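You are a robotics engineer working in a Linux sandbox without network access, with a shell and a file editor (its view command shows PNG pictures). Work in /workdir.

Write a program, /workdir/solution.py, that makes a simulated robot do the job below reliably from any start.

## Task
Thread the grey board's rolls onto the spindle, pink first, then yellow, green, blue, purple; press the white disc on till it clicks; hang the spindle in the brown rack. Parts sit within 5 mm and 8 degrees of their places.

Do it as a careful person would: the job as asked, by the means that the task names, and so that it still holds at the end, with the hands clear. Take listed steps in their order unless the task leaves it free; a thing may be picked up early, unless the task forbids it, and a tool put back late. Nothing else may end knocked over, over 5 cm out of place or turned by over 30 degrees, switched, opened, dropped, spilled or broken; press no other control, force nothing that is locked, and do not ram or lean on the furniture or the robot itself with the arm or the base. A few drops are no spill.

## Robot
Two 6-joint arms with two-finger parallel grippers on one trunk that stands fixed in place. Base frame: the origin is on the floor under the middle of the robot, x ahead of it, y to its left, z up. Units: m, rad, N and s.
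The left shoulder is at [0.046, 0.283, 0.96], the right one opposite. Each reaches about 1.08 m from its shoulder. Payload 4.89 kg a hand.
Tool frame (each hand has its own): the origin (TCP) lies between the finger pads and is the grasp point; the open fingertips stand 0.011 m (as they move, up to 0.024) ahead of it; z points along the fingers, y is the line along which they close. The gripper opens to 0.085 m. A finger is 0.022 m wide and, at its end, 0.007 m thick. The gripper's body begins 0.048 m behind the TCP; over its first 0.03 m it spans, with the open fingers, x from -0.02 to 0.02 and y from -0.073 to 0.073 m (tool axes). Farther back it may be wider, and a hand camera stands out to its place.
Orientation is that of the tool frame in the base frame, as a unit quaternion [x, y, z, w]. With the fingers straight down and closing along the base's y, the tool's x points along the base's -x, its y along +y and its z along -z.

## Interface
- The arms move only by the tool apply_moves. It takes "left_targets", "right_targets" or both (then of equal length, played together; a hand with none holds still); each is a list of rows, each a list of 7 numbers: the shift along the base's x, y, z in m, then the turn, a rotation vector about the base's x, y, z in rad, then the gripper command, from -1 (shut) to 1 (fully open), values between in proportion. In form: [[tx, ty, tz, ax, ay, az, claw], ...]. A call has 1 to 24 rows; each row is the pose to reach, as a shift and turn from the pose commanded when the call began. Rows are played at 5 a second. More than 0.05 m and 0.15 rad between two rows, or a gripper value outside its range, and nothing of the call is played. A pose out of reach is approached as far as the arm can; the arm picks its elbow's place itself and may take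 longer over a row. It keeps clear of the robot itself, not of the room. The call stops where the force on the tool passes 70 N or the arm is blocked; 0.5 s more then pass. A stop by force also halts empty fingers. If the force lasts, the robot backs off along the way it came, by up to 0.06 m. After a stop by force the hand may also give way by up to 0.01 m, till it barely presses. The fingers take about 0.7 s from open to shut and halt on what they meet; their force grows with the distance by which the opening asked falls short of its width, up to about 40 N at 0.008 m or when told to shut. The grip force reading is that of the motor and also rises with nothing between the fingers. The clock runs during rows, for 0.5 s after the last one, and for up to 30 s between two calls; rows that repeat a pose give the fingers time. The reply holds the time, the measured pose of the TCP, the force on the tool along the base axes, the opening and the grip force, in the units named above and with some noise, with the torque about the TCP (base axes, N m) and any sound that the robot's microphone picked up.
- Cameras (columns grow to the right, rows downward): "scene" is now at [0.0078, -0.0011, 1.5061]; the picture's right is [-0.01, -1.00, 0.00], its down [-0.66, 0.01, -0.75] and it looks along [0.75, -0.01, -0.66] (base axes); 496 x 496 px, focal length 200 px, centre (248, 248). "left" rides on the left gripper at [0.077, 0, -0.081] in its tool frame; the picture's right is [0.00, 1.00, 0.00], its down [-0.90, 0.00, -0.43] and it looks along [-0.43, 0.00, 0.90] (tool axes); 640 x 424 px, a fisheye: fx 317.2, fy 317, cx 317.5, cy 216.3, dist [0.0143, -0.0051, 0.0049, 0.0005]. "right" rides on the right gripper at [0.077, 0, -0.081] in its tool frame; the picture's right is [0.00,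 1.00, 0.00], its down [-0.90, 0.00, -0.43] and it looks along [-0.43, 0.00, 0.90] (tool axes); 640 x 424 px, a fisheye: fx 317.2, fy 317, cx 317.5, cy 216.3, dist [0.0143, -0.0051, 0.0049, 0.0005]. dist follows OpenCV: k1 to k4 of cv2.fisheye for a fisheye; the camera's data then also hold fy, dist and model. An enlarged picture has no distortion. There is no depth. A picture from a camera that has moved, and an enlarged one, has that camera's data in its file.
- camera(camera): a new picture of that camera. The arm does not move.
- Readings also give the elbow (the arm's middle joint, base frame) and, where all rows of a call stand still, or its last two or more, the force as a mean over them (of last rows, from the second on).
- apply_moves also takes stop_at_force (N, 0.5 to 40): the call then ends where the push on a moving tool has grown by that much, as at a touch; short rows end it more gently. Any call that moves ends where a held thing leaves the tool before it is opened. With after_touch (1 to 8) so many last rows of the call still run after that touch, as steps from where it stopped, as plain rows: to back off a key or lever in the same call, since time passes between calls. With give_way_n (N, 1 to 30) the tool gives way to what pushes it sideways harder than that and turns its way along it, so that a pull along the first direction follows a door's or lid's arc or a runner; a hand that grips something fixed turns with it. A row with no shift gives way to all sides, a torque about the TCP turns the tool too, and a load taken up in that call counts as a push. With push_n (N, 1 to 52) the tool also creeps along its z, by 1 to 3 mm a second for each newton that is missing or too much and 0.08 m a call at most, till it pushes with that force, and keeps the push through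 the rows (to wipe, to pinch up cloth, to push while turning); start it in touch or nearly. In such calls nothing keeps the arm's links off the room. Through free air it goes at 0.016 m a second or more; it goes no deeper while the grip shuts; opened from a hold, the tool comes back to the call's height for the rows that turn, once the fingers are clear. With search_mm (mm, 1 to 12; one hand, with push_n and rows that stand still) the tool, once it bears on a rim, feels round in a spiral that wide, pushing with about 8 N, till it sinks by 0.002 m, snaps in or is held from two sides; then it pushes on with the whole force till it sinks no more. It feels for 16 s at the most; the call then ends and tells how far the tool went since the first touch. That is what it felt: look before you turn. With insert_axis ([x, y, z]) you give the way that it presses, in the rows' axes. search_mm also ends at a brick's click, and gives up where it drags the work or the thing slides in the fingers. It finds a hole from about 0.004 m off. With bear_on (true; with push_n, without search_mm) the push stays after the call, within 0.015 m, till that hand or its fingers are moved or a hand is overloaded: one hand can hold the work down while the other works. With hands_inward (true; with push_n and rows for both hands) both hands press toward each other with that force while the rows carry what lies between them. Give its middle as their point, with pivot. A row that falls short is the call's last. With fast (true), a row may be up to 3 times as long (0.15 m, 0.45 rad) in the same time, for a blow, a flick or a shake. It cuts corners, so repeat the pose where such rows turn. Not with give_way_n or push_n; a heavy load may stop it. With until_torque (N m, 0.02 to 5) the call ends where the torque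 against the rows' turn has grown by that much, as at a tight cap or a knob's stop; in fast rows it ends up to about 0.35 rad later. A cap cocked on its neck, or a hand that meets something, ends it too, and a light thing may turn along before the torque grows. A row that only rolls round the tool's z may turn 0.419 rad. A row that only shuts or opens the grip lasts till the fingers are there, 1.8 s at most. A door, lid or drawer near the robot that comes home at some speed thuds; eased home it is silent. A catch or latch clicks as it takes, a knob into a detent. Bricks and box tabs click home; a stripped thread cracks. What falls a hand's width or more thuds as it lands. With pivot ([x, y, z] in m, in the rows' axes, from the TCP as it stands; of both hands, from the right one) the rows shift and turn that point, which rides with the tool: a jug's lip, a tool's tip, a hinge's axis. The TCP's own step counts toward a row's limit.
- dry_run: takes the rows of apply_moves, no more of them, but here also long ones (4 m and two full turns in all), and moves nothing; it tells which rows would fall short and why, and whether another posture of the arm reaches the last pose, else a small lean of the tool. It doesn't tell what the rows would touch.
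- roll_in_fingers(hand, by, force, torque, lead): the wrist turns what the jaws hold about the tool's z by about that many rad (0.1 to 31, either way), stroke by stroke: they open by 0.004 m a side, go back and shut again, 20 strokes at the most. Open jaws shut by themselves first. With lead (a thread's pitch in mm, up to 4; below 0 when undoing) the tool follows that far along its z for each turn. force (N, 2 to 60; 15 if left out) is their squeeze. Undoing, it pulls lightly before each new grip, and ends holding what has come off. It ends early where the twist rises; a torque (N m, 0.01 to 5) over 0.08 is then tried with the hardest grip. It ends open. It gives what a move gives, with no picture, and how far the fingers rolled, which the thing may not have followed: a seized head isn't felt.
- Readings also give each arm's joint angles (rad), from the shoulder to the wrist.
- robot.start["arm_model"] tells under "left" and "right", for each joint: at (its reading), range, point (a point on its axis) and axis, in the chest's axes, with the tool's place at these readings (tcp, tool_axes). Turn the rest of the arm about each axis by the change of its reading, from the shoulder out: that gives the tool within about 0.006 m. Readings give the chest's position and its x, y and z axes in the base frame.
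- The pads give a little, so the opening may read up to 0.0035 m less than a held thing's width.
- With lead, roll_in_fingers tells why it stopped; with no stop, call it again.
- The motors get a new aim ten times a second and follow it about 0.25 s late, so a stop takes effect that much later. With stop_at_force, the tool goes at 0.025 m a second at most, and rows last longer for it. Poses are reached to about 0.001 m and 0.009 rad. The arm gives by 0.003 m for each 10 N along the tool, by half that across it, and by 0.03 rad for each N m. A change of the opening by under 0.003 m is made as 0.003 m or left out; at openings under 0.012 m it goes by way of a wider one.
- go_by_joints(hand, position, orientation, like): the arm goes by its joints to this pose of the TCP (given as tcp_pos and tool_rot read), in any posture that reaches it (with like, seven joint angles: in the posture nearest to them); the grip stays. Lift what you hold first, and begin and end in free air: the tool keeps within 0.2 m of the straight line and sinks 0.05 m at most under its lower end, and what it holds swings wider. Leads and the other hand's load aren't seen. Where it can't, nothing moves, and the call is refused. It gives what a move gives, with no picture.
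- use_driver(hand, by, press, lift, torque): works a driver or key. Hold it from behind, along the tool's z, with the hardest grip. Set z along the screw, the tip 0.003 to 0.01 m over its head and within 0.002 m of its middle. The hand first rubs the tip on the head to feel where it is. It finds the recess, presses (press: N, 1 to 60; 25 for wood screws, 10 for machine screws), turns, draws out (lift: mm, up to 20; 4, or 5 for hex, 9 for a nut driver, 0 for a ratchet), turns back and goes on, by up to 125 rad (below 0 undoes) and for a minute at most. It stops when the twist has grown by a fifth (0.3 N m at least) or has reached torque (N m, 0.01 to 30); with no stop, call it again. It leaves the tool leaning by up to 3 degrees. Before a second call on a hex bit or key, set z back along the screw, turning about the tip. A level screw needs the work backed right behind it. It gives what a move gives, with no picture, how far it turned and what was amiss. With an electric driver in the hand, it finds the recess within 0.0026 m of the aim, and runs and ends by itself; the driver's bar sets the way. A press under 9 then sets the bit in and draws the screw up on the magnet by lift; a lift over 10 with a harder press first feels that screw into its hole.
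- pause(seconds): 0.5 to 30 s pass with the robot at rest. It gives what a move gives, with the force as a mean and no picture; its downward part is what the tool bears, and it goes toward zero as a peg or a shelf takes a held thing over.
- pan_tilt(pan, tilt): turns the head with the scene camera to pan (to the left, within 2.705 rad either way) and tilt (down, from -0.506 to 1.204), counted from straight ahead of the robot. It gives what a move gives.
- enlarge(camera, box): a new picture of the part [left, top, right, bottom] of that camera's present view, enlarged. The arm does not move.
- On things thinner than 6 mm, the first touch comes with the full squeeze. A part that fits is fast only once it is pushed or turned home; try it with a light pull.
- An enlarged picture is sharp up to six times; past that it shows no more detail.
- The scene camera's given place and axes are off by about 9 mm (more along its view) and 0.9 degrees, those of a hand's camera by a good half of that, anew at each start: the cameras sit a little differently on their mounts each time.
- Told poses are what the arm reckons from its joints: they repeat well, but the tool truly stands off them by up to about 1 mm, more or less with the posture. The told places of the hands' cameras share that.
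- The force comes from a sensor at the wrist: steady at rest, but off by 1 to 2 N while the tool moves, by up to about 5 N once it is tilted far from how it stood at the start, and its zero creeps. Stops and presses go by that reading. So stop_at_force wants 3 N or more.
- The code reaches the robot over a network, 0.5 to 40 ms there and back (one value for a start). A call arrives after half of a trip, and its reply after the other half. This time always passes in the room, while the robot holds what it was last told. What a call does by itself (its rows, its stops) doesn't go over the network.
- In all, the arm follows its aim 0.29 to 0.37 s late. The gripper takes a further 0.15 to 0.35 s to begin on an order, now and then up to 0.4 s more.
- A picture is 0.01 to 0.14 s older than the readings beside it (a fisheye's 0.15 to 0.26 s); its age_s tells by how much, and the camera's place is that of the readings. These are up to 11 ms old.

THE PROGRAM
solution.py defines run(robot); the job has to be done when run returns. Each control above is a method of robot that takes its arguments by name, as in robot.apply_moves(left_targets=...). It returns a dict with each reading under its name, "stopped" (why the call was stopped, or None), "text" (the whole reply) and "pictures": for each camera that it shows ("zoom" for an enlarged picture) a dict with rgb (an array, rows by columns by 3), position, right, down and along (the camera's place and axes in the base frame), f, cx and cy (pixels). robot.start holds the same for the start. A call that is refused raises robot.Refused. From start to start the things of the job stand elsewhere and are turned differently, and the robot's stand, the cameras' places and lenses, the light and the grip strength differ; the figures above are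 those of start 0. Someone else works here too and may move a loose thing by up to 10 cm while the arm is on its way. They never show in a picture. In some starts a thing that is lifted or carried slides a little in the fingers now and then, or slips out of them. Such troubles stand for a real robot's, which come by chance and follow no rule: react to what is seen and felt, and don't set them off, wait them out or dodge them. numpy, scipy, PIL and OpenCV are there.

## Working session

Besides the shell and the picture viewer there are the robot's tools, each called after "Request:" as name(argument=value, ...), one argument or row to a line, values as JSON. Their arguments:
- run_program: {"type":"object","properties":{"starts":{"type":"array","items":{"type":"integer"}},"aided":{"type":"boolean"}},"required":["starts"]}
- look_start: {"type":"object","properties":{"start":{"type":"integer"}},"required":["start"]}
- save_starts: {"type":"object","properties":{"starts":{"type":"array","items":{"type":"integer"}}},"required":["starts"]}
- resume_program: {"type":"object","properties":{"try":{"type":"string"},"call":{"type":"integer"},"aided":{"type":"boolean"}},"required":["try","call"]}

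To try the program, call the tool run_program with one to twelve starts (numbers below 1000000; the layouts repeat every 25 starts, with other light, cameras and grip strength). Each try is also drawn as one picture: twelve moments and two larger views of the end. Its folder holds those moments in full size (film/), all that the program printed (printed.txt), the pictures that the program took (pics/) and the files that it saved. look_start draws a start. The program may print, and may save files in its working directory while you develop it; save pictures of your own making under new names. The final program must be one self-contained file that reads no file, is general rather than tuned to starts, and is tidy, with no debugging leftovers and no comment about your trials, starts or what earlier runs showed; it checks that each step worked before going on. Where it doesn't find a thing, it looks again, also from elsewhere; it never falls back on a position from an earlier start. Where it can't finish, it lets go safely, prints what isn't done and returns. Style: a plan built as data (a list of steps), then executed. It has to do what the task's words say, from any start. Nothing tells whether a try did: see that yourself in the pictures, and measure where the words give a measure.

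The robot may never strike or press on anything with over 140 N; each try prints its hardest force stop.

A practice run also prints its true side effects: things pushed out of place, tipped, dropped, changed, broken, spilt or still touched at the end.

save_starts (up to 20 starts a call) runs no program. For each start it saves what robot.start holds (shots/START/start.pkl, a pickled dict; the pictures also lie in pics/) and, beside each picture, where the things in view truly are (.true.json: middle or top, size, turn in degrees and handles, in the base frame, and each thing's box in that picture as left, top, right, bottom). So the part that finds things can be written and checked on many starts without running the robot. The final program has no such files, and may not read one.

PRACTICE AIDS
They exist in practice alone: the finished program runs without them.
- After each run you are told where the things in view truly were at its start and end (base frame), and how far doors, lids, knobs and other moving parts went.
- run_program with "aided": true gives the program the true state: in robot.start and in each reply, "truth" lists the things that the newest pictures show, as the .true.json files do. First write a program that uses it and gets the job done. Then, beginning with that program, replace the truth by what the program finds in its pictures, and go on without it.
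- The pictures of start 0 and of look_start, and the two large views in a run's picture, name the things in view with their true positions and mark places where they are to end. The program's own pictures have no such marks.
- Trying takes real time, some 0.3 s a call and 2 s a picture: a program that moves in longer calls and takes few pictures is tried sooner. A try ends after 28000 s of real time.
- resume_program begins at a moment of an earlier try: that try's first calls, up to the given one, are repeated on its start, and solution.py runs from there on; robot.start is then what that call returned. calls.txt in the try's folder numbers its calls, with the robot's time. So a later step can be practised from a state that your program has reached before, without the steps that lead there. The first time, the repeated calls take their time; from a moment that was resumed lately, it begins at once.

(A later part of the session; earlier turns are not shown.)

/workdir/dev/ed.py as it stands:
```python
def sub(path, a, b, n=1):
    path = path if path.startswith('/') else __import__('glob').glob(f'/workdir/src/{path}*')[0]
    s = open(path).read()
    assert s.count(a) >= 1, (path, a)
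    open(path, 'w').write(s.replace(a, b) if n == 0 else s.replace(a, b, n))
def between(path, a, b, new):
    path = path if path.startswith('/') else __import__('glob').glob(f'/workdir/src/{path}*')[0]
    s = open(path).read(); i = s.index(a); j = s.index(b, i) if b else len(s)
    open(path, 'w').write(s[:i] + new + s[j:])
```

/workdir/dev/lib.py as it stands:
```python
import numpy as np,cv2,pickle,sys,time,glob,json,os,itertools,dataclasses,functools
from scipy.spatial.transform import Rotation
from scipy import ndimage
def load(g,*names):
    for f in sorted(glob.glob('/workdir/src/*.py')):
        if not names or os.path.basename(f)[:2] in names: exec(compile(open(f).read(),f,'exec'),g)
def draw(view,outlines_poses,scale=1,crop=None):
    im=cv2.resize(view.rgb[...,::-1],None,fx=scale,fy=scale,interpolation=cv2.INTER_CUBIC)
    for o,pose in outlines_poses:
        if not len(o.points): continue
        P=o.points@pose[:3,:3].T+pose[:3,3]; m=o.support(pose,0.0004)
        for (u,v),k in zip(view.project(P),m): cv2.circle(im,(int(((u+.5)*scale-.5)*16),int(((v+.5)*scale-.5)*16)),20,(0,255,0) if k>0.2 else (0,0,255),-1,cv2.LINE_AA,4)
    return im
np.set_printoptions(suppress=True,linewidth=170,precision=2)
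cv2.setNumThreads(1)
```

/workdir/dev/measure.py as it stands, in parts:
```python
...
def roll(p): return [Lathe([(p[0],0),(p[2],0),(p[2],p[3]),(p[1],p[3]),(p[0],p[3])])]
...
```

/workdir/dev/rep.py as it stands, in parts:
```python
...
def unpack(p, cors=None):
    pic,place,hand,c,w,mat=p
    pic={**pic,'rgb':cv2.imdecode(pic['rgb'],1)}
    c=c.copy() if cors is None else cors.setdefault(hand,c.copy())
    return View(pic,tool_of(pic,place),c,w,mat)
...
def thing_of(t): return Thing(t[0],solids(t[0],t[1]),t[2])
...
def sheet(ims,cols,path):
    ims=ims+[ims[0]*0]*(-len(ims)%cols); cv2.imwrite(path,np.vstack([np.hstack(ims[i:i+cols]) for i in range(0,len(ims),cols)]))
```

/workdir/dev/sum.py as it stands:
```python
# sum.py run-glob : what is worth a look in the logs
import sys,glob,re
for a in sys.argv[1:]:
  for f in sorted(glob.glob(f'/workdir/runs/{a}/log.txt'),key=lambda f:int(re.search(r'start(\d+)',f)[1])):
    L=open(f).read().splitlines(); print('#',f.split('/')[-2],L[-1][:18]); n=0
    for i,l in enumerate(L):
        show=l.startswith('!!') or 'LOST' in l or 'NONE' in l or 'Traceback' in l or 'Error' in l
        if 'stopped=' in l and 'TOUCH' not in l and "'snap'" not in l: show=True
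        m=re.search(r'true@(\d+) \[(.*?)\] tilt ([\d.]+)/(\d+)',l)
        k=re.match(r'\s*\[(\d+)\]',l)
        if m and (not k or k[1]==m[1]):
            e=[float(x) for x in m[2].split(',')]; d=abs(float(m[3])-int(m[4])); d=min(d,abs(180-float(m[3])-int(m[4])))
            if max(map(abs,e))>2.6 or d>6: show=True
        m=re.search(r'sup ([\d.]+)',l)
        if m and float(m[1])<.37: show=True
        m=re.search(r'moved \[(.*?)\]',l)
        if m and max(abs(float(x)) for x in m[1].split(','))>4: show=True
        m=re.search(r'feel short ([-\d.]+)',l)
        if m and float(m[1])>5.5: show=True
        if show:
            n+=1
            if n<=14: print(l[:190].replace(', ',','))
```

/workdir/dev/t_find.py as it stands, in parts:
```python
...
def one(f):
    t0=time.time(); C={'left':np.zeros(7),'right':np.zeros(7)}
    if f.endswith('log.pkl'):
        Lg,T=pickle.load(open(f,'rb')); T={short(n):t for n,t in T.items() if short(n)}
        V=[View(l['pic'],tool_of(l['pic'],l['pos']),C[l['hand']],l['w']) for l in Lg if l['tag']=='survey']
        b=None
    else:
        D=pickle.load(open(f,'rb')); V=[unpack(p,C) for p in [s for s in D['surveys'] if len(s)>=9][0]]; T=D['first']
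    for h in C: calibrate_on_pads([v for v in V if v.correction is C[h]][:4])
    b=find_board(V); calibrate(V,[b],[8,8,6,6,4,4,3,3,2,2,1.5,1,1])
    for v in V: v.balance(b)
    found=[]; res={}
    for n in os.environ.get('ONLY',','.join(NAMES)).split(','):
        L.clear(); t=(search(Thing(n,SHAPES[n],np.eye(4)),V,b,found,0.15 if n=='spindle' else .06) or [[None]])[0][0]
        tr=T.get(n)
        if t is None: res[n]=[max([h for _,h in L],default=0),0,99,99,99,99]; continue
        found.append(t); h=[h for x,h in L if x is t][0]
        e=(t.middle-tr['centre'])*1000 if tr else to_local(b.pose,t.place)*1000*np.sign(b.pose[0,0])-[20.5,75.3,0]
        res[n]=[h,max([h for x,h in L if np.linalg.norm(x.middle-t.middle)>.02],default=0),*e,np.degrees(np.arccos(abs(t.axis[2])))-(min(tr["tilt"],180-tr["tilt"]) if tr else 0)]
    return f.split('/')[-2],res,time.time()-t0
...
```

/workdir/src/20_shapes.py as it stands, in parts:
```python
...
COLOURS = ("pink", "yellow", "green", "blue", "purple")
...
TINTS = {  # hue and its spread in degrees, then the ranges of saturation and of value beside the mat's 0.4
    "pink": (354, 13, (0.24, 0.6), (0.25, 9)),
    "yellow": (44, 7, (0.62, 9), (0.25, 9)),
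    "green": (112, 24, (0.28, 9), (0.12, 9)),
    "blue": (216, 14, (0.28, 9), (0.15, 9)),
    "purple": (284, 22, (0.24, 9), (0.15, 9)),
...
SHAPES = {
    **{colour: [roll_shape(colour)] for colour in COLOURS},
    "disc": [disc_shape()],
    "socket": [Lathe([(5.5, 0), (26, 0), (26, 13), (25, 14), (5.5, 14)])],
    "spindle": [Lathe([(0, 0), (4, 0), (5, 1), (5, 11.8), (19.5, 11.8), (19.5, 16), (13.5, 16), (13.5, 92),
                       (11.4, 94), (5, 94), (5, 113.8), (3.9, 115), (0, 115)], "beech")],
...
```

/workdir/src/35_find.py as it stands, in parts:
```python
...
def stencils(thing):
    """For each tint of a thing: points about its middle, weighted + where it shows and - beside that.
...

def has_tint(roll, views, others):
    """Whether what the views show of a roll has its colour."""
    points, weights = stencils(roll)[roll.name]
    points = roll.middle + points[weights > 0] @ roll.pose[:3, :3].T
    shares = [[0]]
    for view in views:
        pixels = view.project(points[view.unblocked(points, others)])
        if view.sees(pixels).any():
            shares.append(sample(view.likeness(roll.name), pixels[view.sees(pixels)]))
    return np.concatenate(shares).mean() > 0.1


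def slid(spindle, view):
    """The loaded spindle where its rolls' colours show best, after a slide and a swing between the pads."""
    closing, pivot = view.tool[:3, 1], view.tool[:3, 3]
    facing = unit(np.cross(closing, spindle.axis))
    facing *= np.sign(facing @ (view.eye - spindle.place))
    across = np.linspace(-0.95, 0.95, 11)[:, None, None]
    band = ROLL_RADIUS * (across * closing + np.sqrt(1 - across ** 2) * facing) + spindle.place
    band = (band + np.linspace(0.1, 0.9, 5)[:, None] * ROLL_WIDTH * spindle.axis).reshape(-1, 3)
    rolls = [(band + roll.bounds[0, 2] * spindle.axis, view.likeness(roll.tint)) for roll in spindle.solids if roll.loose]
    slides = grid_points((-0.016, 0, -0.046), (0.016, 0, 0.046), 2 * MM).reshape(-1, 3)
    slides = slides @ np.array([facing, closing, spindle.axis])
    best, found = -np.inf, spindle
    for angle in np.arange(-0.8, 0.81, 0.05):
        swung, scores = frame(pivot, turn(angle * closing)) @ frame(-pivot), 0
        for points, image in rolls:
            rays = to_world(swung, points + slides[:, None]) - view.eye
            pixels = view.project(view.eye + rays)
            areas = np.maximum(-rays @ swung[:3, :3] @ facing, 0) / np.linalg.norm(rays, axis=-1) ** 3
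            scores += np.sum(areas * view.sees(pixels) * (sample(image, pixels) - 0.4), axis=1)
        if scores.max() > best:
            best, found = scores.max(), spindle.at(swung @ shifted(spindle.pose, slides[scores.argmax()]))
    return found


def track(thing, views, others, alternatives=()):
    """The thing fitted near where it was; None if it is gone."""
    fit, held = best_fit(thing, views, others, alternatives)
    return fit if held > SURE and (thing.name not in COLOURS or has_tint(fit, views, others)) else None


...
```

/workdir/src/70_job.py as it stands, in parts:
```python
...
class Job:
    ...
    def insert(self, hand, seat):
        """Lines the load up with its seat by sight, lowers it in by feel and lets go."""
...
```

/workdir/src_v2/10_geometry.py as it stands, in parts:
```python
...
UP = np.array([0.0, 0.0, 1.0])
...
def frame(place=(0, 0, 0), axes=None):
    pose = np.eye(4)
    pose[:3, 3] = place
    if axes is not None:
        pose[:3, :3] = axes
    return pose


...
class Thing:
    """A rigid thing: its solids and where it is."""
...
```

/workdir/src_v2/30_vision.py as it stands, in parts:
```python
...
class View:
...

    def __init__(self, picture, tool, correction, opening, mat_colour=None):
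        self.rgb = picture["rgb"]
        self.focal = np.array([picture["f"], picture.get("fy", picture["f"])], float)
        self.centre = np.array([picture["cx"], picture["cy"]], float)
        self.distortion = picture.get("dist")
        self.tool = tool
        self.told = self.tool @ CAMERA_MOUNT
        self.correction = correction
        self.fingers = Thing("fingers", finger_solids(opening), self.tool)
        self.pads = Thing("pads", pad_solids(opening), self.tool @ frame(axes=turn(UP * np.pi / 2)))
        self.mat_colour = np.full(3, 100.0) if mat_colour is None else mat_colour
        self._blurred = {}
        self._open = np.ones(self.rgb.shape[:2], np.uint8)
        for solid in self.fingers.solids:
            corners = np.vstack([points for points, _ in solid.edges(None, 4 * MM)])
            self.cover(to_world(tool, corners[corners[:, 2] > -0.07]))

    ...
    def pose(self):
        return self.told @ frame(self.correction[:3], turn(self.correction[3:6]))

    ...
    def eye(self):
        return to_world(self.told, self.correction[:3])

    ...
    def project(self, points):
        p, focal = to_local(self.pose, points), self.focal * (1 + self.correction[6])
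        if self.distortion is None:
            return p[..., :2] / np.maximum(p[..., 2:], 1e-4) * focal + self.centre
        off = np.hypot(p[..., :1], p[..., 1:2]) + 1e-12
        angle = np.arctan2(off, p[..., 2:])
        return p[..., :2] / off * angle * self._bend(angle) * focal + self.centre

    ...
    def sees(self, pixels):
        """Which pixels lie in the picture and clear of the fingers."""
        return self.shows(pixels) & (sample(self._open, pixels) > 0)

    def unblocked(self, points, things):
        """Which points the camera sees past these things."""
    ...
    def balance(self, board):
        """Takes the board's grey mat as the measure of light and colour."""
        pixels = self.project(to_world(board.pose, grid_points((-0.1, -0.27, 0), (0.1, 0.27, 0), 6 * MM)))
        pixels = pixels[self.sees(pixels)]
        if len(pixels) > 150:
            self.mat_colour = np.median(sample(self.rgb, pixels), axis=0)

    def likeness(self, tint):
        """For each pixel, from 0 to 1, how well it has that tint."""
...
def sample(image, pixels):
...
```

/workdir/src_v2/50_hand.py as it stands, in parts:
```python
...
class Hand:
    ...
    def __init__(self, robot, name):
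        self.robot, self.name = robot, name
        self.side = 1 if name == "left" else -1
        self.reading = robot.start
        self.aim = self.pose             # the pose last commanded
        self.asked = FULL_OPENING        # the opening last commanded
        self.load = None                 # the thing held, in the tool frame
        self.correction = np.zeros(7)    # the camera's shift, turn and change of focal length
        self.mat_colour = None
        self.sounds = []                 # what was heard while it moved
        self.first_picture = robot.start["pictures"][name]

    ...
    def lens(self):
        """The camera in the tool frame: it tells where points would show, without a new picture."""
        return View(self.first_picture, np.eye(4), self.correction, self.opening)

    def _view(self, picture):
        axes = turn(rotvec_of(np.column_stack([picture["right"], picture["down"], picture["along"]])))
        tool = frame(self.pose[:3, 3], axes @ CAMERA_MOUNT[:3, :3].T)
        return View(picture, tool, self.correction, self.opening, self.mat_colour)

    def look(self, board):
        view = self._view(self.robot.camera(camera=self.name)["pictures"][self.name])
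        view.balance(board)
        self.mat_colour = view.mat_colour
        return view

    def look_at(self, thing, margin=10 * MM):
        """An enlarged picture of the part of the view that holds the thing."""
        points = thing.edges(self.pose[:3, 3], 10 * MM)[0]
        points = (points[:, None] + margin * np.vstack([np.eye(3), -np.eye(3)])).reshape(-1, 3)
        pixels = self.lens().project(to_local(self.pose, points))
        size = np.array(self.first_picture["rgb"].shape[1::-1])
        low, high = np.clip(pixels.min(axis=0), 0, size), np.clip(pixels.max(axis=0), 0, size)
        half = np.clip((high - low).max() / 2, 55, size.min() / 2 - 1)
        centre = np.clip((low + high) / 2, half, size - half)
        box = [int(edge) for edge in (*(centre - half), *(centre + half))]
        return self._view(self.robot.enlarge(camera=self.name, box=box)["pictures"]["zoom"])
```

Request:
run_program(
  starts=[8,17,18,19,21,22,23],
  aided=true,
)

```text
start 8: the program ran to its end; ended at 504 s after 214 calls; force stops 0; side effects: none; picture: runs/023_start8/film.png
truly, at the start (base frame, m): walnut tape rack middle [0.845, -0.115, 0.791], turned -90.0 degrees; wooden spindle middle [0.846, 0.203, 0.816], turned -97.0 degrees; pink washi roll middle [0.675, 0.044, 0.764], turned -65.0 degrees; yellow washi roll middle [0.896, -0.286, 0.766], turned 65.0 degrees; green washi roll middle [0.761, 0.085, 0.766], turned -118.0 degrees; blue washi roll middle [0.675, -0.172, 0.764], turned 156.0 degrees; purple washi roll middle [0.738, -0.07, 0.766], turned -95.0 degrees; end disc middle [0.927, -0.045, 0.76], turned 116.0 degrees
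truly, at the end (base frame, m): walnut tape rack middle [0.845, -0.115, 0.791], turned -90.0 degrees; wooden spindle middle [0.845, -0.116, 0.805], turned 0.0 degrees; pink washi roll middle [0.845, -0.15, 0.804], turned -180.0 degrees; yellow washi roll middle [0.846, -0.135, 0.804], turned -180.0 degrees; green washi roll middle [0.846, -0.117, 0.804], turned -180.0 degrees; blue washi roll middle [0.845, -0.102, 0.804], turned 0.0 degrees; purple washi roll middle [0.845, -0.087, 0.804], turned 1.0 degrees; end disc middle [0.845, -0.074, 0.805], turned -180.0 degrees
truly, parts that move: bead page marker turns from -100 (shut) to 100 (open) degrees: 0.4 at the start, 0.4 to 0.4 on the way, 0.4 at the end; bead page marker turns from -100 (shut) to 100 (open) degrees: 0.4 at the start, 0.4 to 0.4 on the way, 0.4 at the end; bead page marker turns from -100 (shut) to 100 (open) degrees: 0.4 at the start, 0.4 to 0.4 on the way, 0.4 at the end; squared page turns from 0 (shut) to 180 (open) degrees: 180 at the start, 180 to 180 on the way, 180 at the end; journal front cover turns from 0 (shut) to 180 (open) degrees: 180 at the start, 180 to 180 on the way, 180 at the end
done

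start 17: the program ran to its end; ended at 489 s after 206 calls; force stops 0; side effects: none; picture: runs/023_start17/film.png
truly, at the start (base frame, m): walnut tape rack middle [0.742, -0.126, 0.791], turned 5.0 degrees; wooden spindle middle [0.676, 0.191, 0.816], turned 166.0 degrees; pink washi roll middle [0.702, 0.042, 0.766], turned -153.0 degrees; yellow washi roll middle [0.677, -0.25, 0.764], turned 51.0 degrees; green washi roll middle [0.858, 0.033, 0.766], turned -104.0 degrees; blue washi roll middle [0.76, -0.298, 0.766], turned -121.0 degrees; purple washi roll middle [0.77, 0.087, 0.766], turned -61.0 degrees; end disc middle [0.677, -0.033, 0.763], turned 52.0 degrees; grey craft board middle [0.796, -0.011, 0.761], turned -89.0 degrees; pen cap middle [0.949, 0.29, 0.756], turned -88.0 degrees; black journal pen middle [0.947, 0.344, 0.755], turned -88.0 degrees
truly, at the end (base frame, m): walnut tape rack middle [0.742, -0.126, 0.791], turned 5.0 degrees; wooden spindle middle [0.742, -0.125, 0.805], turned -85.0 degrees; pink washi roll middle [0.708, -0.128, 0.804], turned 99.0 degrees; yellow washi roll middle [0.723, -0.127, 0.804], turned -85.0 degrees; green washi roll middle [0.739, -0.125, 0.804], turned 91.0 degrees; blue washi roll middle [0.754, -0.124, 0.804], turned 95.0 degrees; purple washi roll middle [0.77, -0.122, 0.804], turned -86.0 degrees; end disc middle [0.782, -0.122, 0.805], turned 95.0 degrees
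truly, parts that move: bead page marker turns from -100 (shut) to 100 (open) degrees: 0.4 at the start, 0.4 to 0.4 on the way, 0.4 at the end; bead page marker turns from -100 (shut) to 100 (open) degrees: 0.4 at the start, 0.4 to 0.4 on the way, 0.4 at the end; bead page marker turns from -100 (shut) to 100 (open) degrees: 0.4 at the start, 0.4 to 0.4 on the way, 0.4 at the end; squared page turns from 0 (shut) to 180 (open) degrees: 180 at the start, 180 to 180 on the way, 180 at the end; journal front cover turns from 0 (shut) to 180 (open) degrees: 180 at the start, 180 to 180 on the way, 180 at the end
done

start 18: the program ran to its end; ended at 698 s after 288 calls; force stops 0; side effects: none; picture: runs/023_start18/film.png
truly, at the start (base frame, m): walnut tape rack middle [0.803, -0.197, 0.791], turned 14.0 degrees; wooden spindle middle [0.635, 0.046, 0.816], turned -94.0 degrees; pink washi roll middle [0.848, 0.082, 0.766], turned -131.0 degrees; yellow washi roll middle [0.706, -0.364, 0.766], turned 99.0 degrees; green washi roll middle [0.861, -0.085, 0.766], turned 74.0 degrees; blue washi roll middle [0.879, -0.296, 0.763], turned 36.0 degrees; purple washi roll middle [0.681, -0.14, 0.766], turned 12.0 degrees; end disc middle [0.702, 0.03, 0.763], turned 132.0 degrees; grey craft board middle [0.75, -0.09, 0.761], turned -90.0 degrees
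truly, at the end (base frame, m): walnut tape rack middle [0.803, -0.197, 0.791], turned 14.0 degrees; wooden spindle middle [0.802, -0.198, 0.805], turned -76.0 degrees; pink washi roll middle [0.835, -0.19, 0.804], turned 104.0 degrees; yellow washi roll middle [0.821, -0.193, 0.804], turned -76.0 degrees; green washi roll middle [0.804, -0.197, 0.804], turned -76.0 degrees; blue washi roll middle [0.79, -0.201, 0.804], turned -76.0 degrees; purple washi roll middle [0.774, -0.205, 0.804], turned 104.0 degrees; end disc middle [0.762, -0.208, 0.805], turned -77.0 degrees
truly, parts that move: bead page marker turns from -100 (shut) to 100 (open) degrees: 0.4 at the start, 0.4 to 0.4 on the way, 0.4 at the end; bead page marker turns from -100 (shut) to 100 (open) degrees: 0.4 at the start, 0.4 to 0.4 on the way, 0.4 at the end; bead page marker turns from -100 (shut) to 100 (open) degrees: 0.4 at the start, 0.4 to 0.4 on the way, 0.4 at the end; squared page turns from 0 (shut) to 180 (open) degrees: 180 at the start, 180 to 180 on the way, 180 at the end; journal front cover turns from 0 (shut) to 180 (open) degrees: 180 at the start, 180 to 180 on the way, 180 at the end
thread the green roll: the green slipped out of the fingers
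thread the blue roll: the blue slipped out of the fingers
done

start 19: the program ran to its end; ended at 756 s after 246 calls; force stops 0; side effects: none; picture: runs/023_start19/film.png
truly, at the start (base frame, m): walnut tape rack middle [0.74, -0.2, 0.791], turned -121.0 degrees; wooden spindle middle [0.724, -0.02, 0.816], turned -143.0 degrees; pink washi roll middle [0.906, -0.058, 0.766], turned -152.0 degrees; yellow washi roll middle [0.806, -0.073, 0.766], turned 8.0 degrees; green washi roll middle [0.873, 0.02, 0.766], turned -48.0 degrees; blue washi roll middle [0.704, -0.317, 0.766], turned -81.0 degrees; purple washi roll middle [0.903, 0.147, 0.766], turned -88.0 degrees; end disc middle [0.706, -0.399, 0.761], turned 47.0 degrees; grey craft board middle [0.8, -0.103, 0.761], turned -91.0 degrees
truly, at the end (base frame, m): walnut tape rack middle [0.74, -0.2, 0.791], turned -121.0 degrees; wooden spindle middle [0.82, -0.029, 0.818], turned 159.0 degrees; pink washi roll middle [0.902, -0.058, 0.766], turned -143.0 degrees; yellow washi roll middle [0.806, -0.073, 0.766], turned 8.0 degrees; green washi roll middle [0.873, 0.02, 0.766], turned -48.0 degrees; blue washi roll middle [0.704, -0.317, 0.766], turned -81.0 degrees; purple washi roll middle [0.903, 0.147, 0.766], turned -88.0 degrees; end disc middle [0.706, -0.399, 0.761], turned 47.0 degrees
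truly, parts that move: bead page marker turns from -100 (shut) to 100 (open) degrees: 0.4 at the start, 0.4 to 0.4 on the way, 0.4 at the end; bead page marker turns from -100 (shut) to 100 (open) degrees: 0.4 at the start, 0.4 to 0.4 on the way, 0.4 at the end; bead page marker turns from -100 (shut) to 100 (open) degrees: 0.4 at the start, 0.4 to 0.4 on the way, 0.4 at the end; squared page turns from 0 (shut) to 180 (open) degrees: 180 at the start, 180 to 180 on the way, 180 at the end; journal front cover turns from 0 (shut) to 180 (open) degrees: 180 at the start, 180 to 180 on the way, 180 at the end
thread the pink roll: the pink slipped out of the fingers
thread the pink roll: the pink is not where it was
thread the pink roll: the pink is not where it was
thread the pink roll: the pink is not where it was
thread the pink roll: the pink is not where it was
thread the pink roll: the pink is not where it was
not done: thread the pink roll; thread the yellow roll; thread the green roll; thread the blue roll; thread the purple roll; set the white disc on; press the disc till it clicks; hang the spindle in the rack

start 21: the program ran to its end; ended at 815 s after 335 calls; force stops 0; side effects: none; picture: runs/023_start21/film.png
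truly, at the start (base frame, m): walnut tape rack middle [0.834, 0.142, 0.791], turned -23.0 degrees; wooden spindle middle [0.767, -0.195, 0.816], turned 139.0 degrees; pink washi roll middle [0.681, 0.086, 0.766], turned 48.0 degrees; yellow washi roll middle [0.754, -0.311, 0.766], turned 29.0 degrees; green washi roll middle [0.714, -0.015, 0.766], turned 132.0 degrees; blue washi roll middle [0.721, -0.122, 0.766], turned -80.0 degrees; purple washi roll middle [0.653, 0.199, 0.764], turned 81.0 degrees; end disc middle [0.671, -0.323, 0.763], turned -8.0 degrees; black journal pen middle [0.897, 0.294, 0.755], turned -88.0 degrees; grey craft board middle [0.767, -0.088, 0.761], turned -91.0 degrees; pen cap middle [0.899, 0.24, 0.756], turned -88.0 degrees; beach sticker photo middle [0.966, 0.407, 0.751], turned -90.0 degrees; meadow sticker photo middle [0.966, 0.323, 0.751], turned -90.0 degrees
truly, at the end (base frame, m): walnut tape rack middle [0.834, 0.142, 0.791], turned -23.0 degrees; wooden spindle middle [0.834, 0.142, 0.805], turned 67.0 degrees; pink washi roll middle [0.865, 0.129, 0.804], turned 67.0 degrees; yellow washi roll middle [0.851, 0.135, 0.804], turned -113.0 degrees; green washi roll middle [0.837, 0.141, 0.804], turned 67.0 degrees; blue washi roll middle [0.823, 0.147, 0.804], turned 67.0 degrees; purple washi roll middle [0.808, 0.154, 0.804], turned -112.0 degrees; end disc middle [0.796, 0.159, 0.805], turned -113.0 degrees
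truly, parts that move: bead page marker turns from -100 (shut) to 100 (open) degrees: 0.4 at the start, 0.4 to 0.4 on the way, 0.4 at the end; bead page marker turns from -100 (shut) to 100 (open) degrees: 0.4 at the start, 0.4 to 0.4 on the way, 0.4 at the end; bead page marker turns from -100 (shut) to 100 (open) degrees: 0.4 at the start, 0.4 to 0.4 on the way, 0.4 at the end; squared page turns from 0 (shut) to 180 (open) degrees: 180 at the start, 180 to 180 on the way, 180 at the end; journal front cover turns from 0 (shut) to 180 (open) degrees: 180 at the start, 180 to 180 on the way, 180 at the end
thread the blue roll: the blue slipped out of the fingers
thread the purple roll: the purple slipped out of the fingers
hang the spindle in the rack: the spindle slipped out of the fingers
done

start 22: the program ran to its end; ended at 521 s after 223 calls; force stops 0; side effects: none; picture: runs/023_start22/film.png
truly, at the start (base frame, m): walnut tape rack middle [0.897, -0.136, 0.791], turned 37.0 degrees; wooden spindle middle [0.869, 0.084, 0.816], turned -24.0 degrees; pink washi roll middle [0.75, 0.001, 0.766], turned 71.0 degrees; yellow washi roll middle [0.922, -0.256, 0.766], turned 135.0 degrees; green washi roll middle [0.708, 0.104, 0.766], turned -68.0 degrees; blue washi roll middle [0.779, -0.233, 0.766], turned 102.0 degrees; purple washi roll middle [0.906, -0.003, 0.766], turned -59.0 degrees; end disc middle [0.715, -0.211, 0.763], turned -79.0 degrees
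truly, at the end (base frame, m): walnut tape rack middle [0.897, -0.136, 0.791], turned 37.0 degrees; wooden spindle middle [0.897, -0.135, 0.805], turned 127.0 degrees; pink washi roll middle [0.924, -0.115, 0.804], turned -53.0 degrees; yellow washi roll middle [0.912, -0.124, 0.804], turned -53.0 degrees; green washi roll middle [0.9, -0.134, 0.804], turned -54.0 degrees; blue washi roll middle [0.887, -0.143, 0.804], turned 126.0 degrees; purple washi roll middle [0.874, -0.153, 0.804], turned 127.0 degrees; end disc middle [0.864, -0.16, 0.805], turned -53.0 degrees
truly, parts that move: bead page marker turns from -100 (shut) to 100 (open) degrees: 0.4 at the start, 0.4 to 0.4 on the way, 0.4 at the end; bead page marker turns from -100 (shut) to 100 (open) degrees: 0.4 at the start, 0.4 to 0.4 on the way, 0.4 at the end; bead page marker turns from -100 (shut) to 100 (open) degrees: 0.4 at the start, 0.4 to 0.4 on the way, 0.4 at the end; squared page turns from 0 (shut) to 180 (open) degrees: 180 at the start, 180 to 180 on the way, 180 at the end; journal front cover turns from 0 (shut) to 180 (open) degrees: 180 at the start, 180 to 180 on the way, 180 at the end; checked page turns from 0 (shut) to 180 (open) degrees: -0 at the start, -0 to -0 on the way, -0 at the end
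done

start 23: the program ran to its end; ended at 517 s after 221 calls; force stops 0; side effects: none; picture: runs/023_start23/film.png
truly, at the start (base frame, m): walnut tape rack middle [0.878, -0.164, 0.791], turned -84.0 degrees; wooden spindle middle [0.78, -0.015, 0.816], turned 162.0 degrees; pink washi roll middle [0.726, -0.087, 0.766], turned 17.0 degrees; yellow washi roll middle [0.927, 0.0, 0.765], turned 61.0 degrees; green washi roll middle [0.723, 0.132, 0.766], turned 129.0 degrees; blue washi roll middle [0.751, -0.225, 0.766], turned -109.0 degrees; purple washi roll middle [0.711, 0.054, 0.766], turned 12.0 degrees; end disc middle [0.9, -0.277, 0.763], turned 13.0 degrees; grey craft board middle [0.804, -0.052, 0.761], turned -90.0 degrees; pen cap middle [0.949, 0.29, 0.756], turned -88.0 degrees
truly, at the end (base frame, m): walnut tape rack middle [0.878, -0.164, 0.791], turned -84.0 degrees; wooden spindle middle [0.879, -0.165, 0.805], turned -174.0 degrees; pink washi roll middle [0.883, -0.199, 0.804], turned 6.0 degrees; yellow washi roll middle [0.881, -0.184, 0.804], turned 6.0 degrees; green washi roll middle [0.879, -0.166, 0.804], turned 7.0 degrees; blue washi roll middle [0.877, -0.152, 0.804], turned -173.0 degrees; purple washi roll middle [0.876, -0.136, 0.804], turned 6.0 degrees; end disc middle [0.875, -0.124, 0.805], turned 6.0 degrees
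truly, parts that move: bead page marker turns from -100 (shut) to 100 (open) degrees: 0.4 at the start, 0.4 to 0.4 on the way, 0.4 at the end; bead page marker turns from -100 (shut) to 100 (open) degrees: 0.4 at the start, 0.4 to 0.4 on the way, 0.4 at the end; bead page marker turns from -100 (shut) to 100 (open) degrees: 0.4 at the start, 0.4 to 0.4 on the way, 0.4 at the end; squared page turns from 0 (shut) to 180 (open) degrees: 180 at the start, 180 to 180 on the way, 180 at the end; journal front cover turns from 0 (shut) to 180 (open) degrees: 180 at the start, 180 to 180 on the way, 180 at the end; checked page turns from 0 (shut) to 180 (open) degrees: -0 at the start, -0 to -0 on the way, -0 at the end
done
```

```bash
cd /workdir; python3 dev/sum.py '023_start*' | cut -c1-200; grep -n -A28 "slipped" runs/023_start19/log.txt | cut -c1-180 | head -60
```

```text
# 023_start8 cpu 31 calls 214 [
  [50] track#4 spindle sup 0.52 n1 moved [0.2,-0.1,2.1] turned 0.0 true@50 [0.3,-0.9,3.4] tilt 0.0/0 
# 023_start17 cpu 31 calls 206 [
# 023_start18 cpu 70 calls 288 [
  [100] apply_moves stopped=stopped in row 4 (right hand): the held thing left the tool; the commanded pose is now the measured one {}
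!! [100] TROUBLE the green slipped out of the fingers
  [160] apply_moves stopped=stopped in row 5 (right hand): the held thing left the tool; the commanded pose is now the measured one {}
!! [160] TROUBLE the blue slipped out of the fingers
  [279] track#44 spindle sup 0.56 n4 moved [5.0,-4.4,-10.7] turned 16.1 true@279 [-1.0,0.1,0.5] tilt 91.4/90 
# 023_start19 cpu 153 calls 246 
  [47] track#2 spindle sup 0.57 n7 moved [-0.3,-0.2,-29.1] turned 0.5 true@47 [0.4,-0.5,-0.5] tilt 0.4/0 
  [68] apply_moves stopped=stopped in row 3 (right hand): the held thing left the tool; the commanded pose is now the measured one {'heard': 'thud'}
!! [68] TROUBLE the pink slipped out of the fingers
  [103] track#15 pink sup 0.68 n2 moved [0.4,-0.6,-0.8] turned 0.1 true@103 [-0.3,-1.1,-0.8] tilt 0.1/0 LOST
!! [103] TROUBLE the pink is not where it was
  [138] track#25 pink sup 0.68 n2 moved [0.7,-0.6,-0.8] turned 0.1 true@138 [-0.1,-1.2,-0.8] tilt 0.1/0 LOST
!! [138] TROUBLE the pink is not where it was
  [173] track#35 pink sup 0.67 n2 moved [0.6,-1.0,-0.9] turned 0.1 true@173 [-0.0,-1.3,-0.9] tilt 0.1/0 LOST
!! [173] TROUBLE the pink is not where it was
  [208] track#45 pink sup 0.68 n2 moved [0.9,-0.7,-0.5] turned 0.1 true@208 [0.1,-1.1,-0.8] tilt 0.1/0 LOST
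!! [208] TROUBLE the pink is not where it was
  [243] track#55 pink sup 0.68 n2 moved [0.4,-0.8,-0.2] turned 0.1 true@243 [-0.2,-1.4,-0.7] tilt 0.1/0 LOST
!! [243] TROUBLE the pink is not where it was
# 023_start21 cpu 84 calls 335 [
  [125] apply_moves stopped=stopped in row 17 (right hand): the held thing left the tool; the commanded pose is now the measured one {}
!! [125] TROUBLE the blue slipped out of the fingers
  [186] apply_moves stopped=stopped in row 11 (left hand): the held thing left the tool; the commanded pose is now the measured one {}
!! [186] TROUBLE the purple slipped out of the fingers
  [281] apply_moves stopped=stopped in row 5 (left hand): the held thing left the tool; the commanded pose is now the measured one {'heard': 'thud'}
!! [281] TROUBLE the spindle slipped out of the fingers
# 023_start22 cpu 29 calls 223 [
  [213] track#31 spindle sup 0.49 n4 moved [2.1,0.0,-5.2] turned 8.5 true@213 [-1.0,-0.5,0.9] tilt 89.8/88 
# 023_start23 cpu 28 calls 221 [
31:!! [68] TROUBLE the pink slipped out of the fingers
32-  [72] grip right 85.0 -> 85.3 0.1N
33-  [97] track#7 rack sup 0.48 n6 moved [-0.0, -0.1, 0.7] turned 0.1 true@97 [-0.1, -0.9, 0.3] tilt 0.1/0 
34-  [97] track#8 yellow sup 0.55 n6 moved [0.0, -0.1, -0.3] turned 0.9 true@97 [0.3, -0.1, -0.7] tilt 0.9/0 
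35-  [97] track#9 green sup 0.52 n6 moved [0.0, -0.2, 0.5] turned 1.7 true@97 [-0.6, -0.7, 0.1] tilt 1.7/0 
36-  [97] track#10 blue sup 0.57 n2 moved [-0.1, -0.1, 0.1] turned 0.4 true@97 [-0.2, -0.3, -0.3] tilt 0.4/0 
37-  [97] track#11 purple sup 0.51 n6 moved [0.1, -0.1, 0.3] turned 3.0 true@97 [-0.5, 0.5, -0.1] tilt 3.0/0 
38-  [97] track#12 disc sup 0.47 n7 moved [-0.1, -0.2, 0.1] turned 0.9 true@97 [-0.1, -0.6, -0.5] tilt 20.2/21 
39-  [97] track#13 socket sup 0.49 n6 moved [-0.0, 0.4, 0.2] turned 1.8  
40-  [97] track#14 spindle sup 0.47 n6 moved [-0.2, 0.5, -1.3] turned 0.1 true@97 [0.1, -0.1, -0.2] tilt 0.1/0 
41-  search pink [0.51] at [901.3, -58.5, 765.7] true@97 [-0.7, -0.5, -0.3] tilt 2.3/0
42-== [97] thread the pink roll
43-  grasp pink right lean -25 cost 0.00
44-  [99] grip right 57.0 -> 57.2 0.0N
45-  [103] track#15 pink sup 0.68 n2 moved [0.4, -0.6, -0.8] turned 0.1 true@103 [-0.3, -1.1, -0.8] tilt 0.1/0 LOST
46-!! [103] TROUBLE the pink is not where it was
47-  [107] grip right 85.0 -> 85.3 0.1N
48-  [132] track#16 rack sup 0.48 n6 moved [-0.1, -0.0, 0.4] turned 0.1 true@132 [-0.3, -0.9, 0.5] tilt 0.1/0 
49-  [132] track#17 yellow sup 0.54 n6 moved [0.0, -0.2, -0.6] turned 1.0 true@132 [0.2, -0.2, -0.6] tilt 1.0/0 
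50-  [132] track#18 green sup 0.52 n6 moved [0.0, -0.1, 0.0] turned 1.4 true@132 [-0.7, -0.7, 0.1] tilt 1.4/0 
51-  [132] track#19 blue sup 0.58 n2 moved [-0.2, -0.1, -0.5] turned 0.6 true@132 [-0.5, -0.4, -0.5] tilt 0.6/0 
52-  [132] track#20 purple sup 0.52 n6 moved [0.3, 0.1, -0.1] turned 2.8 true@132 [-0.6, 0.4, -0.1] tilt 2.8/0 
53-  [132] track#21 disc sup 0.46 n7 moved [-0.2, -0.1, -0.2] turned 0.7 true@132 [-0.4, -0.6, -0.5] tilt 20.0/21 
54-  [132] track#22 socket sup 0.49 n6 moved [0.0, -0.2, 0.1] turned 2.1  
55-  [132] track#23 spindle sup 0.46 n6 moved [-0.0, -0.1, -0.1] turned 0.1 true@132 [0.1, -0.1, -0.2] tilt 0.1/0 
56-  [132] track#24 pink sup 0.51 n6 moved [0.1, -0.1, -0.3] turned 2.4 true@132 [-0.7, -0.5, -0.3] tilt 2.4/0 
57-== [132] thread the pink roll
58-  grasp pink right lean -25 cost 0.00
59-  [134] grip right 57.0 -> 57.2 0.2N
```

```bash
cd /workdir/dev; export OMP_NUM_THREADS=1 OPENBLAS_NUM_THREADS=1; cat > t_tint.py <<'E'
from rep import *
D=pickle.load(open('/workdir/runs/023_start19/dbg.pkl','rb'))
ims=[]
for n,p,ts,alts,_,tr in D['tracks']:
    if ts[0][0]=='pink' and n<30:
        v=unpack(p); t=thing_of(ts[1]); others=[thing_of(x) for x in ts[2:]]
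        points, weights = stencils(t)[t.name]
        points = t.middle + points[weights > 0] @ t.pose[:3, :3].T
        px=v.project(points[v.unblocked(points,others)]); px=px[v.sees(px)]
        bal=cv2.GaussianBlur(v.rgb,(0,0),.7)*(0.4/(v.mat_colour+1)); hsv=cv2.cvtColor(bal.astype(np.float32),cv2.COLOR_RGB2HSV)
        print(n,v.mat_colour,len(px),sample(v.likeness('pink'),px).mean(),np.percentile(sample(hsv,px),[20,50,80],axis=0).T.round(2).tolist())
        ims.append(cv2.resize(v.rgb[...,::-1],(400,400)))
sheet(ims,4,'/tmp/m.jpg')
E
python3 t_tint.py
```

```text
6 [114.  99.  89.] 150 0.34480572 [[42.65, 338.62, 341.64], [0.27, 0.32, 0.36], [0.73, 0.88, 0.88]]
15 [103.5  88.   75. ] 150 0.028675085 [[30.76, 319.56, 330.45], [0.23, 0.29, 0.35], [0.83, 0.97, 0.98]]
25 [110.  92.  80.] 150 0.009300295 [[34.42, 311.01, 324.62], [0.17, 0.24, 0.32], [0.83, 0.92, 0.92]]
```

View /tmp/m.jpg

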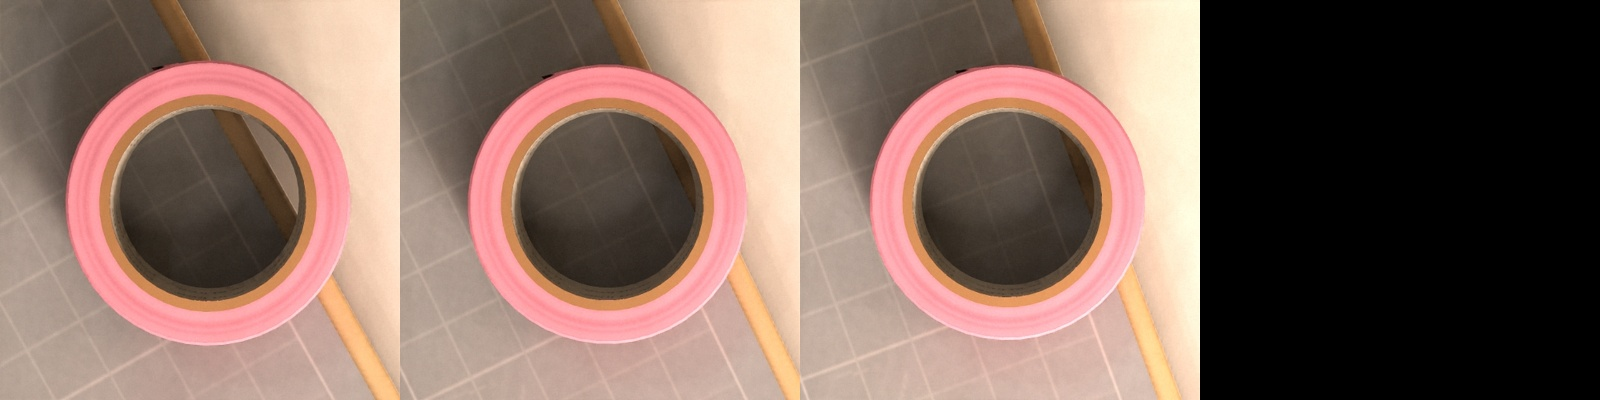

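```bash
cd /workdir/dev; export OMP_NUM_THREADS=1 OPENBLAS_NUM_THREADS=1; cat > t_tint.py <<'E'
from rep import *
from multiprocessing import Pool
def one(f):
    D=pickle.load(open(f,'rb')); out=[]
    if 'board' not in D: return out
    b=Thing('board',SHAPES['board'],D['board'])
    def add(kind,v,t,others,tag):
        points, weights = stencils(t)[t.name]
        points = t.middle + points[weights > 0] @ t.pose[:3, :3].T
        px=v.project(points[v.unblocked(points,others)]); px=px[v.sees(px)]
        if len(px)<40: return
        m=v.mat_colour.copy(); v.balance(b)
        out.append((kind,t.name,f.split('/')[-2]+tag,sample(cv2.GaussianBlur(v.rgb,(0,0),.7),px),m,v.mat_colour))
    for rec in D.get('tracks',[]):
        n,p,ts=rec[:3]
        if ts[0][0] in COLOURS: add('close',unpack(p),thing_of(ts[1]),[thing_of(x) for x in ts[2:]],f'#{n}')
    S=[s for s in D['surveys'] if len(s)>=9][0]
    for i,p in enumerate(S):
        v=unpack(p)
        for c in COLOURS:
            if c in D['first']: add('survey',v,Thing(c,SHAPES[c],frame(np.array(D['first'][c]['centre'])-.0075*UP)),[],f'v{i}')
    return out
if __name__=='__main__':
    with Pool(2) as p: R=sum(p.map(one,sorted(glob.glob('/workdir/runs/0[12]*/dbg.pkl'))[-60:],1),[])
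    pickle.dump(R,open('/tmp/tints.pkl','wb')); print(len(R))
E
time python3 t_tint.py; cat > /tmp/an.py <<'E'
import pickle,numpy as np,cv2
np.set_printoptions(suppress=True,linewidth=170,precision=2)
R=pickle.load(open('/tmp/tints.pkl','rb'))
H=dict(pink=354,yellow=44,green=112,blue=216,purple=284)
for kind in ('survey','close'):
  for c in H:
    o=f'{kind} {c:7s}'
    for mode in ('raw','half','mat','own'):
        A=[]
        for k,n,tag,px,m,own in R:
            if k!=kind or n!=c: continue
            g={'raw':np.full(3,m.mean()),'half':np.sqrt(m*m.mean()),'mat':m,'own':own}[mode]
            hsv=cv2.cvtColor((px*(0.4/(g+1))).astype(np.float32)[None],cv2.COLOR_RGB2HSV)[0]
            d=(hsv[:,0]-H[c]+180)%360-180
            A.append([np.median(d),np.median(hsv[:,1]),np.median(hsv[:,2])])
        A=np.array(A); o+=f' | {mode} {np.percentile(A[:,0],[0,1,50,99,100]).round().astype(int)}'
        if mode=='mat': o+=f' s{np.percentile(A[:,1],[1,50,99])} v{np.percentile(A[:,2],[1,50,99])}'
    print(o,len(A))
M=np.array([r[4] for r in R]); print(np.percentile(M/M.mean(1,keepdims=True),[0,5,50,95,100],axis=0).T, np.percentile(M.mean(1),[0,5,50,95,100]))
E
python3 /tmp/an.py
```

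```text
multiprocessing.pool.RemoteTraceback: 
"""
Traceback (most recent call last):
  File "/workdir/dev/t_tint.py", line 21, in one
    if c in D['first']: add('survey',v,Thing(c,SHAPES[c],frame(np.array(D['first'][c]['centre'])-.0075*UP)),[],f'v{i}')
            ~^^^^^^^^^
KeyError: 'first'
"""

The above exception was the direct cause of the following exception:

Traceback (most recent call last):
  File "/workdir/dev/t_tint.py", line 24, in <module>
    with Pool(2) as p: R=sum(p.map(one,sorted(glob.glob('/workdir/runs/0[12]*/dbg.pkl'))[-60:],1),[])
                             ~~~~~^^^^^^^^^^^^^^^^^^^^^^^^^^^^^^^^^^^^^^^^^^^^^^^^^^^^^^^^^^^^^^^
KeyError: 'first'

real	0m15.819s
user	0m27.456s
sys	0m2.753s
Traceback (most recent call last):
  File "/tmp/an.py", line 3, in <module>
    R=pickle.load(open('/tmp/tints.pkl','rb'))
                  ~~~~^^^^^^^^^^^^^^^^^^^^^^^
FileNotFoundError: [Errno 2] No such file or directory: '/tmp/tints.pkl'
```

```bash
cd /workdir/dev; export OMP_NUM_THREADS=1 OPENBLAS_NUM_THREADS=1; sed -i "s/if 'board' not in D: return out/if 'board' not in D or 'first' not in D: return out/" t_tint.py; time python3 t_tint.py;  python3 /tmp/an.py
```

```text
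2241
survey pink    | raw [-28 -23   3  36  43] | half [-20 -15   0  35  40] | mat [-14 -12  -3  36  37] s[0.09 0.34 0.39] v[0.19 0.47 0.65] | own [-13 -12  -3  35  40] 356
survey yellow  | raw [-20 -19  -2   5  20] | half [-19 -17  -2   2   6] | mat [-22 -15  -3   1   2] s[0.05 0.53 0.75] v[0.21 0.47 0.73] | own [-22 -15  -3   1   2] 351
survey green   | raw [-85 -85 -10  18  21] | half [-84 -81  -7  13  17] | mat [-77 -64  -4  10  69] s[0.07 0.37 0.47] v[0.18 0.33 0.45] | own [-77 -62  -4  10  69] 366
survey blue    | raw [-170  -36    1  172  174] | half [-138  -25    2  165  167] | mat [-12  -5   3  76 169] s[0.06 0.3  0.54] v[0.17 0.37 0.63] | own [-12  -5   3  76 169] 354
survey purple  | raw [-40 -20   7 109 121] | half [-28 -14   2 106 114] | mat [-13 -12  -2  98 106] s[0.04 0.31 0.43] v[0.16 0.35 0.46] | own [-13 -12  -2  98 106] 365
close pink    | raw [-15 -15  -1   7  36] | half [-12 -11  -4   4  36] | mat [-31 -30  -6   2  36] s[0.24 0.41 0.46] v[0.31 0.59 0.98] | own [-53 -43  -8   3  36] 96
close yellow  | raw [-5 -5 -1  4  5] | half [-3 -3 -1  3  4] | mat [-2 -2 -1  3  4] s[0.72 0.86 0.91] v[0.29 0.65 1.18] | own [-1 -1  2 10 12] 87
close green   | raw [-52 -15   0  14  14] | half [-39 -10   2  11  13] | mat [-3 -3  3 10 11] s[0.4  0.48 0.51] v[0.21 0.37 0.65] | own [-3 -2  9 35 36] 90
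close blue    | raw [-171  -25   -1    2    2] | half [-158  -22    0    1    1] | mat [-61  -9   1   2   3] s[0.57 0.69 0.73] v[0.24 0.53 0.93] | own [-61 -18  -1   3   4] 88
close purple  | raw [-121  -31   -1   12   13] | half [-87 -23  -4   6   9] | mat [-71 -19  -6   2  10] s[0.42 0.49 0.53] v[0.19 0.42 0.66] | own [-71 -27  -8   7  17] 88
[[0.92 0.94 1.02 1.09 1.18]
 [0.98 0.99 1.01 1.03 1.04]
 [0.84 0.91 0.97 1.05 1.09]] [ 67.67  76.33 100.   140.   165.  ]
real	0m14.687s
user	0m26.373s
sys	0m2.211s
```

```bash
cd /workdir/dev; cat > /tmp/an2.py <<'E'
import sys; sys.path.insert(0,'/workdir/dev')
from rep import *
R=pickle.load(open('/tmp/tints.pkl','rb'))
def like(px,g,tint):
    hue,s,v=cv2.cvtColor((px*(0.4/(g+1))).astype(np.float32)[None],cv2.COLOR_RGB2HSV)[0].T
    w,sp,*rg=TINTS[tint]; l=np.exp(-(((hue-w+180)%360-180)/sp)**4/2)
    for lv,(lo,hi) in zip((s,v),rg): l*=np.clip(.5+np.minimum(lv-lo,hi-lv)/.1,0,1)
    return l.mean()
for kind in ('close','survey'):
 for c in COLOURS:
    o=f'{kind} {c:7s}'
    for p in (0,.5,.75,1):
        A=np.array([[like(px,m**p*m.mean()**(1-p),t) for t in COLOURS] for k,n,tag,px,m,own in R if k==kind and n==c])
        i=COLOURS.index(c); o+=f' | {np.sort(A[:,i])[:4] if kind=="close" else np.percentile(A[:,i],[10,25,50])} {np.delete(A,i,1).max():.2f}'
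    print(o)
for k,n,tag,px,m,own in R:
    if k=='close' and like(px,np.sqrt(m*m.mean()),n)<.3: print(n,tag,like(px,np.sqrt(m*m.mean()),n))
E
python3 /tmp/an2.py
```

```text
close pink    | [0.28 0.29 0.3  0.32] 0.00 | [0.43 0.43 0.45 0.48] 0.00 | [0.1  0.1  0.22 0.31] 0.00 | [0.01 0.01 0.03 0.04] 0.01
close yellow  | [0.37 0.49 0.51 0.53] 0.00 | [0.33 0.49 0.53 0.54] 0.00 | [0.31 0.49 0.53 0.54] 0.00 | [0.29 0.49 0.53 0.53] 0.00
close green   | [0.   0.51 0.53 0.54] 0.00 | [0.   0.52 0.54 0.55] 0.00 | [0.   0.53 0.54 0.55] 0.00 | [0.   0.53 0.54 0.54] 0.00
close blue    | [0.   0.49 0.53 0.56] 0.00 | [0.   0.49 0.55 0.57] 0.00 | [0.   0.49 0.56 0.57] 0.00 | [0.   0.49 0.57 0.57] 0.00
close purple  | [0.   0.43 0.45 0.47] 0.03 | [0.   0.46 0.47 0.47] 0.03 | [0.   0.46 0.47 0.48] 0.03 | [0.   0.46 0.46 0.48] 0.03
survey pink    | [0.22 0.37 0.51] 0.00 | [0.28 0.4  0.54] 0.00 | [0.3  0.42 0.54] 0.00 | [0.31 0.42 0.54] 0.00
survey yellow  | [0.07 0.17 0.28] 0.00 | [0.08 0.17 0.28] 0.00 | [0.08 0.18 0.28] 0.00 | [0.08 0.18 0.28] 0.00
survey green   | [0.27 0.37 0.48] 0.00 | [0.27 0.37 0.48] 0.00 | [0.27 0.37 0.48] 0.00 | [0.27 0.37 0.48] 0.00
survey blue    | [0.19 0.31 0.42] 0.01 | [0.22 0.32 0.44] 0.00 | [0.23 0.33 0.44] 0.00 | [0.24 0.34 0.44] 0.00
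survey purple  | [0.19 0.29 0.42] 0.14 | [0.22 0.34 0.45] 0.11 | [0.23 0.35 0.46] 0.11 | [0.24 0.35 0.47] 0.11
green 014_start24#13 5.3171632e-20
blue 021_start4#20 0.0
purple 022_start9#31 0.0
```

```bash
cd /workdir/dev; cat ed.py; cat > /tmp/e.py <<'E'
import sys; sys.path.insert(0,'/workdir/dev')
from ed import *
between('35','def has_tint','def slid','''def colour_of(roll, views, others):
    """The colour that the views show where a roll is; None if it is none of the five."""
    points, weights = stencils(roll)[roll.name]
    points = roll.middle + points[weights > 0] @ roll.pose[:3, :3].T
    shares = [np.zeros((1, len(COLOURS)))]
    for view in views:
        pixels = view.project(points[view.unblocked(points, others)])
        if (seen := view.sees(pixels)).any():
            shares.append(np.column_stack([sample(view.likeness(tint), pixels[seen]) for tint in COLOURS]))
    shares = np.vstack(shares).mean(axis=0)
    return COLOURS[shares.argmax()] if shares.max() > 0.04 else None


''')
sub('35','(thing.name not in COLOURS or has_tint(fit, views, others))','(thing.name not in COLOURS or colour_of(fit, views, others) == thing.name)')
sub('30','opening, mat_colour=None):','opening, mat_colour):')
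sub('30','self.mat_colour = np.full(3, 100.0) if mat_colour is None else mat_colour','self.mat_colour = mat_colour')
sub('50','self.mat_colour = None','self.mat_colour = np.full(3, 100.0)')
sub('50','np.eye(4), self.correction, self.opening)','np.eye(4), self.correction, self.opening, self.mat_colour)')
sub('50','def _view(self, picture):','def _view(self, picture, mat_colour):')
sub('50','self.opening, self.mat_colour)\n\n    def look(self','self.opening, mat_colour)\n\n    def look(self')
sub('50','["pictures"][self.name])\n        view.balance','["pictures"][self.name], self.mat_colour)\n        view.balance')
sub('50','''        return self._view(self.robot.enlarge(camera=self.name, box=box)["pictures"]["zoom"])''','''        half_cast = np.sqrt(self.mat_colour * self.mat_colour.mean())   # bright things take on less of the light's hue
        return self._view(self.robot.enlarge(camera=self.name, box=box)["pictures"]["zoom"], half_cast)''')
E
python3 /tmp/e.py; grep -n "colour_of" -B3 -A3 ../src/35_find.py | head -40; sed -i "s/C\[l\['hand'\]\],l\['w'\])/C[l['hand']],l['w'],np.full(3,100.))/" t_find.py t_one.py
```

```text
def sub(path, a, b, n=1):
    path = path if path.startswith('/') else __import__('glob').glob(f'/workdir/src/{path}*')[0]
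    s = open(path).read()
    assert s.count(a) >= 1, (path, a)
    open(path, 'w').write(s.replace(a, b) if n == 0 else s.replace(a, b, n))
def between(path, a, b, new):
    path = path if path.startswith('/') else __import__('glob').glob(f'/workdir/src/{path}*')[0]
    s = open(path).read(); i = s.index(a); j = s.index(b, i) if b else len(s)
    open(path, 'w').write(s[:i] + new + s[j:])
281-            and all(np.linalg.norm(fit.middle - better.middle) > 0.015 for better, _ in found[:i])][:3]
282-
283-
284:def colour_of(roll, views, others):
285-    """The colour that the views show where a roll is; None if it is none of the five."""
286-    points, weights = stencils(roll)[roll.name]
287-    points = roll.middle + points[weights > 0] @ roll.pose[:3, :3].T
--
321-def track(thing, views, others, alternatives=()):
322-    """The thing fitted near where it was; None if it is gone."""
323-    fit, held = best_fit(thing, views, others, alternatives)
324:    return fit if held > SURE and (thing.name not in COLOURS or colour_of(fit, views, others) == thing.name) else None
325-
326-
327-def track_load(load, view, others):
```

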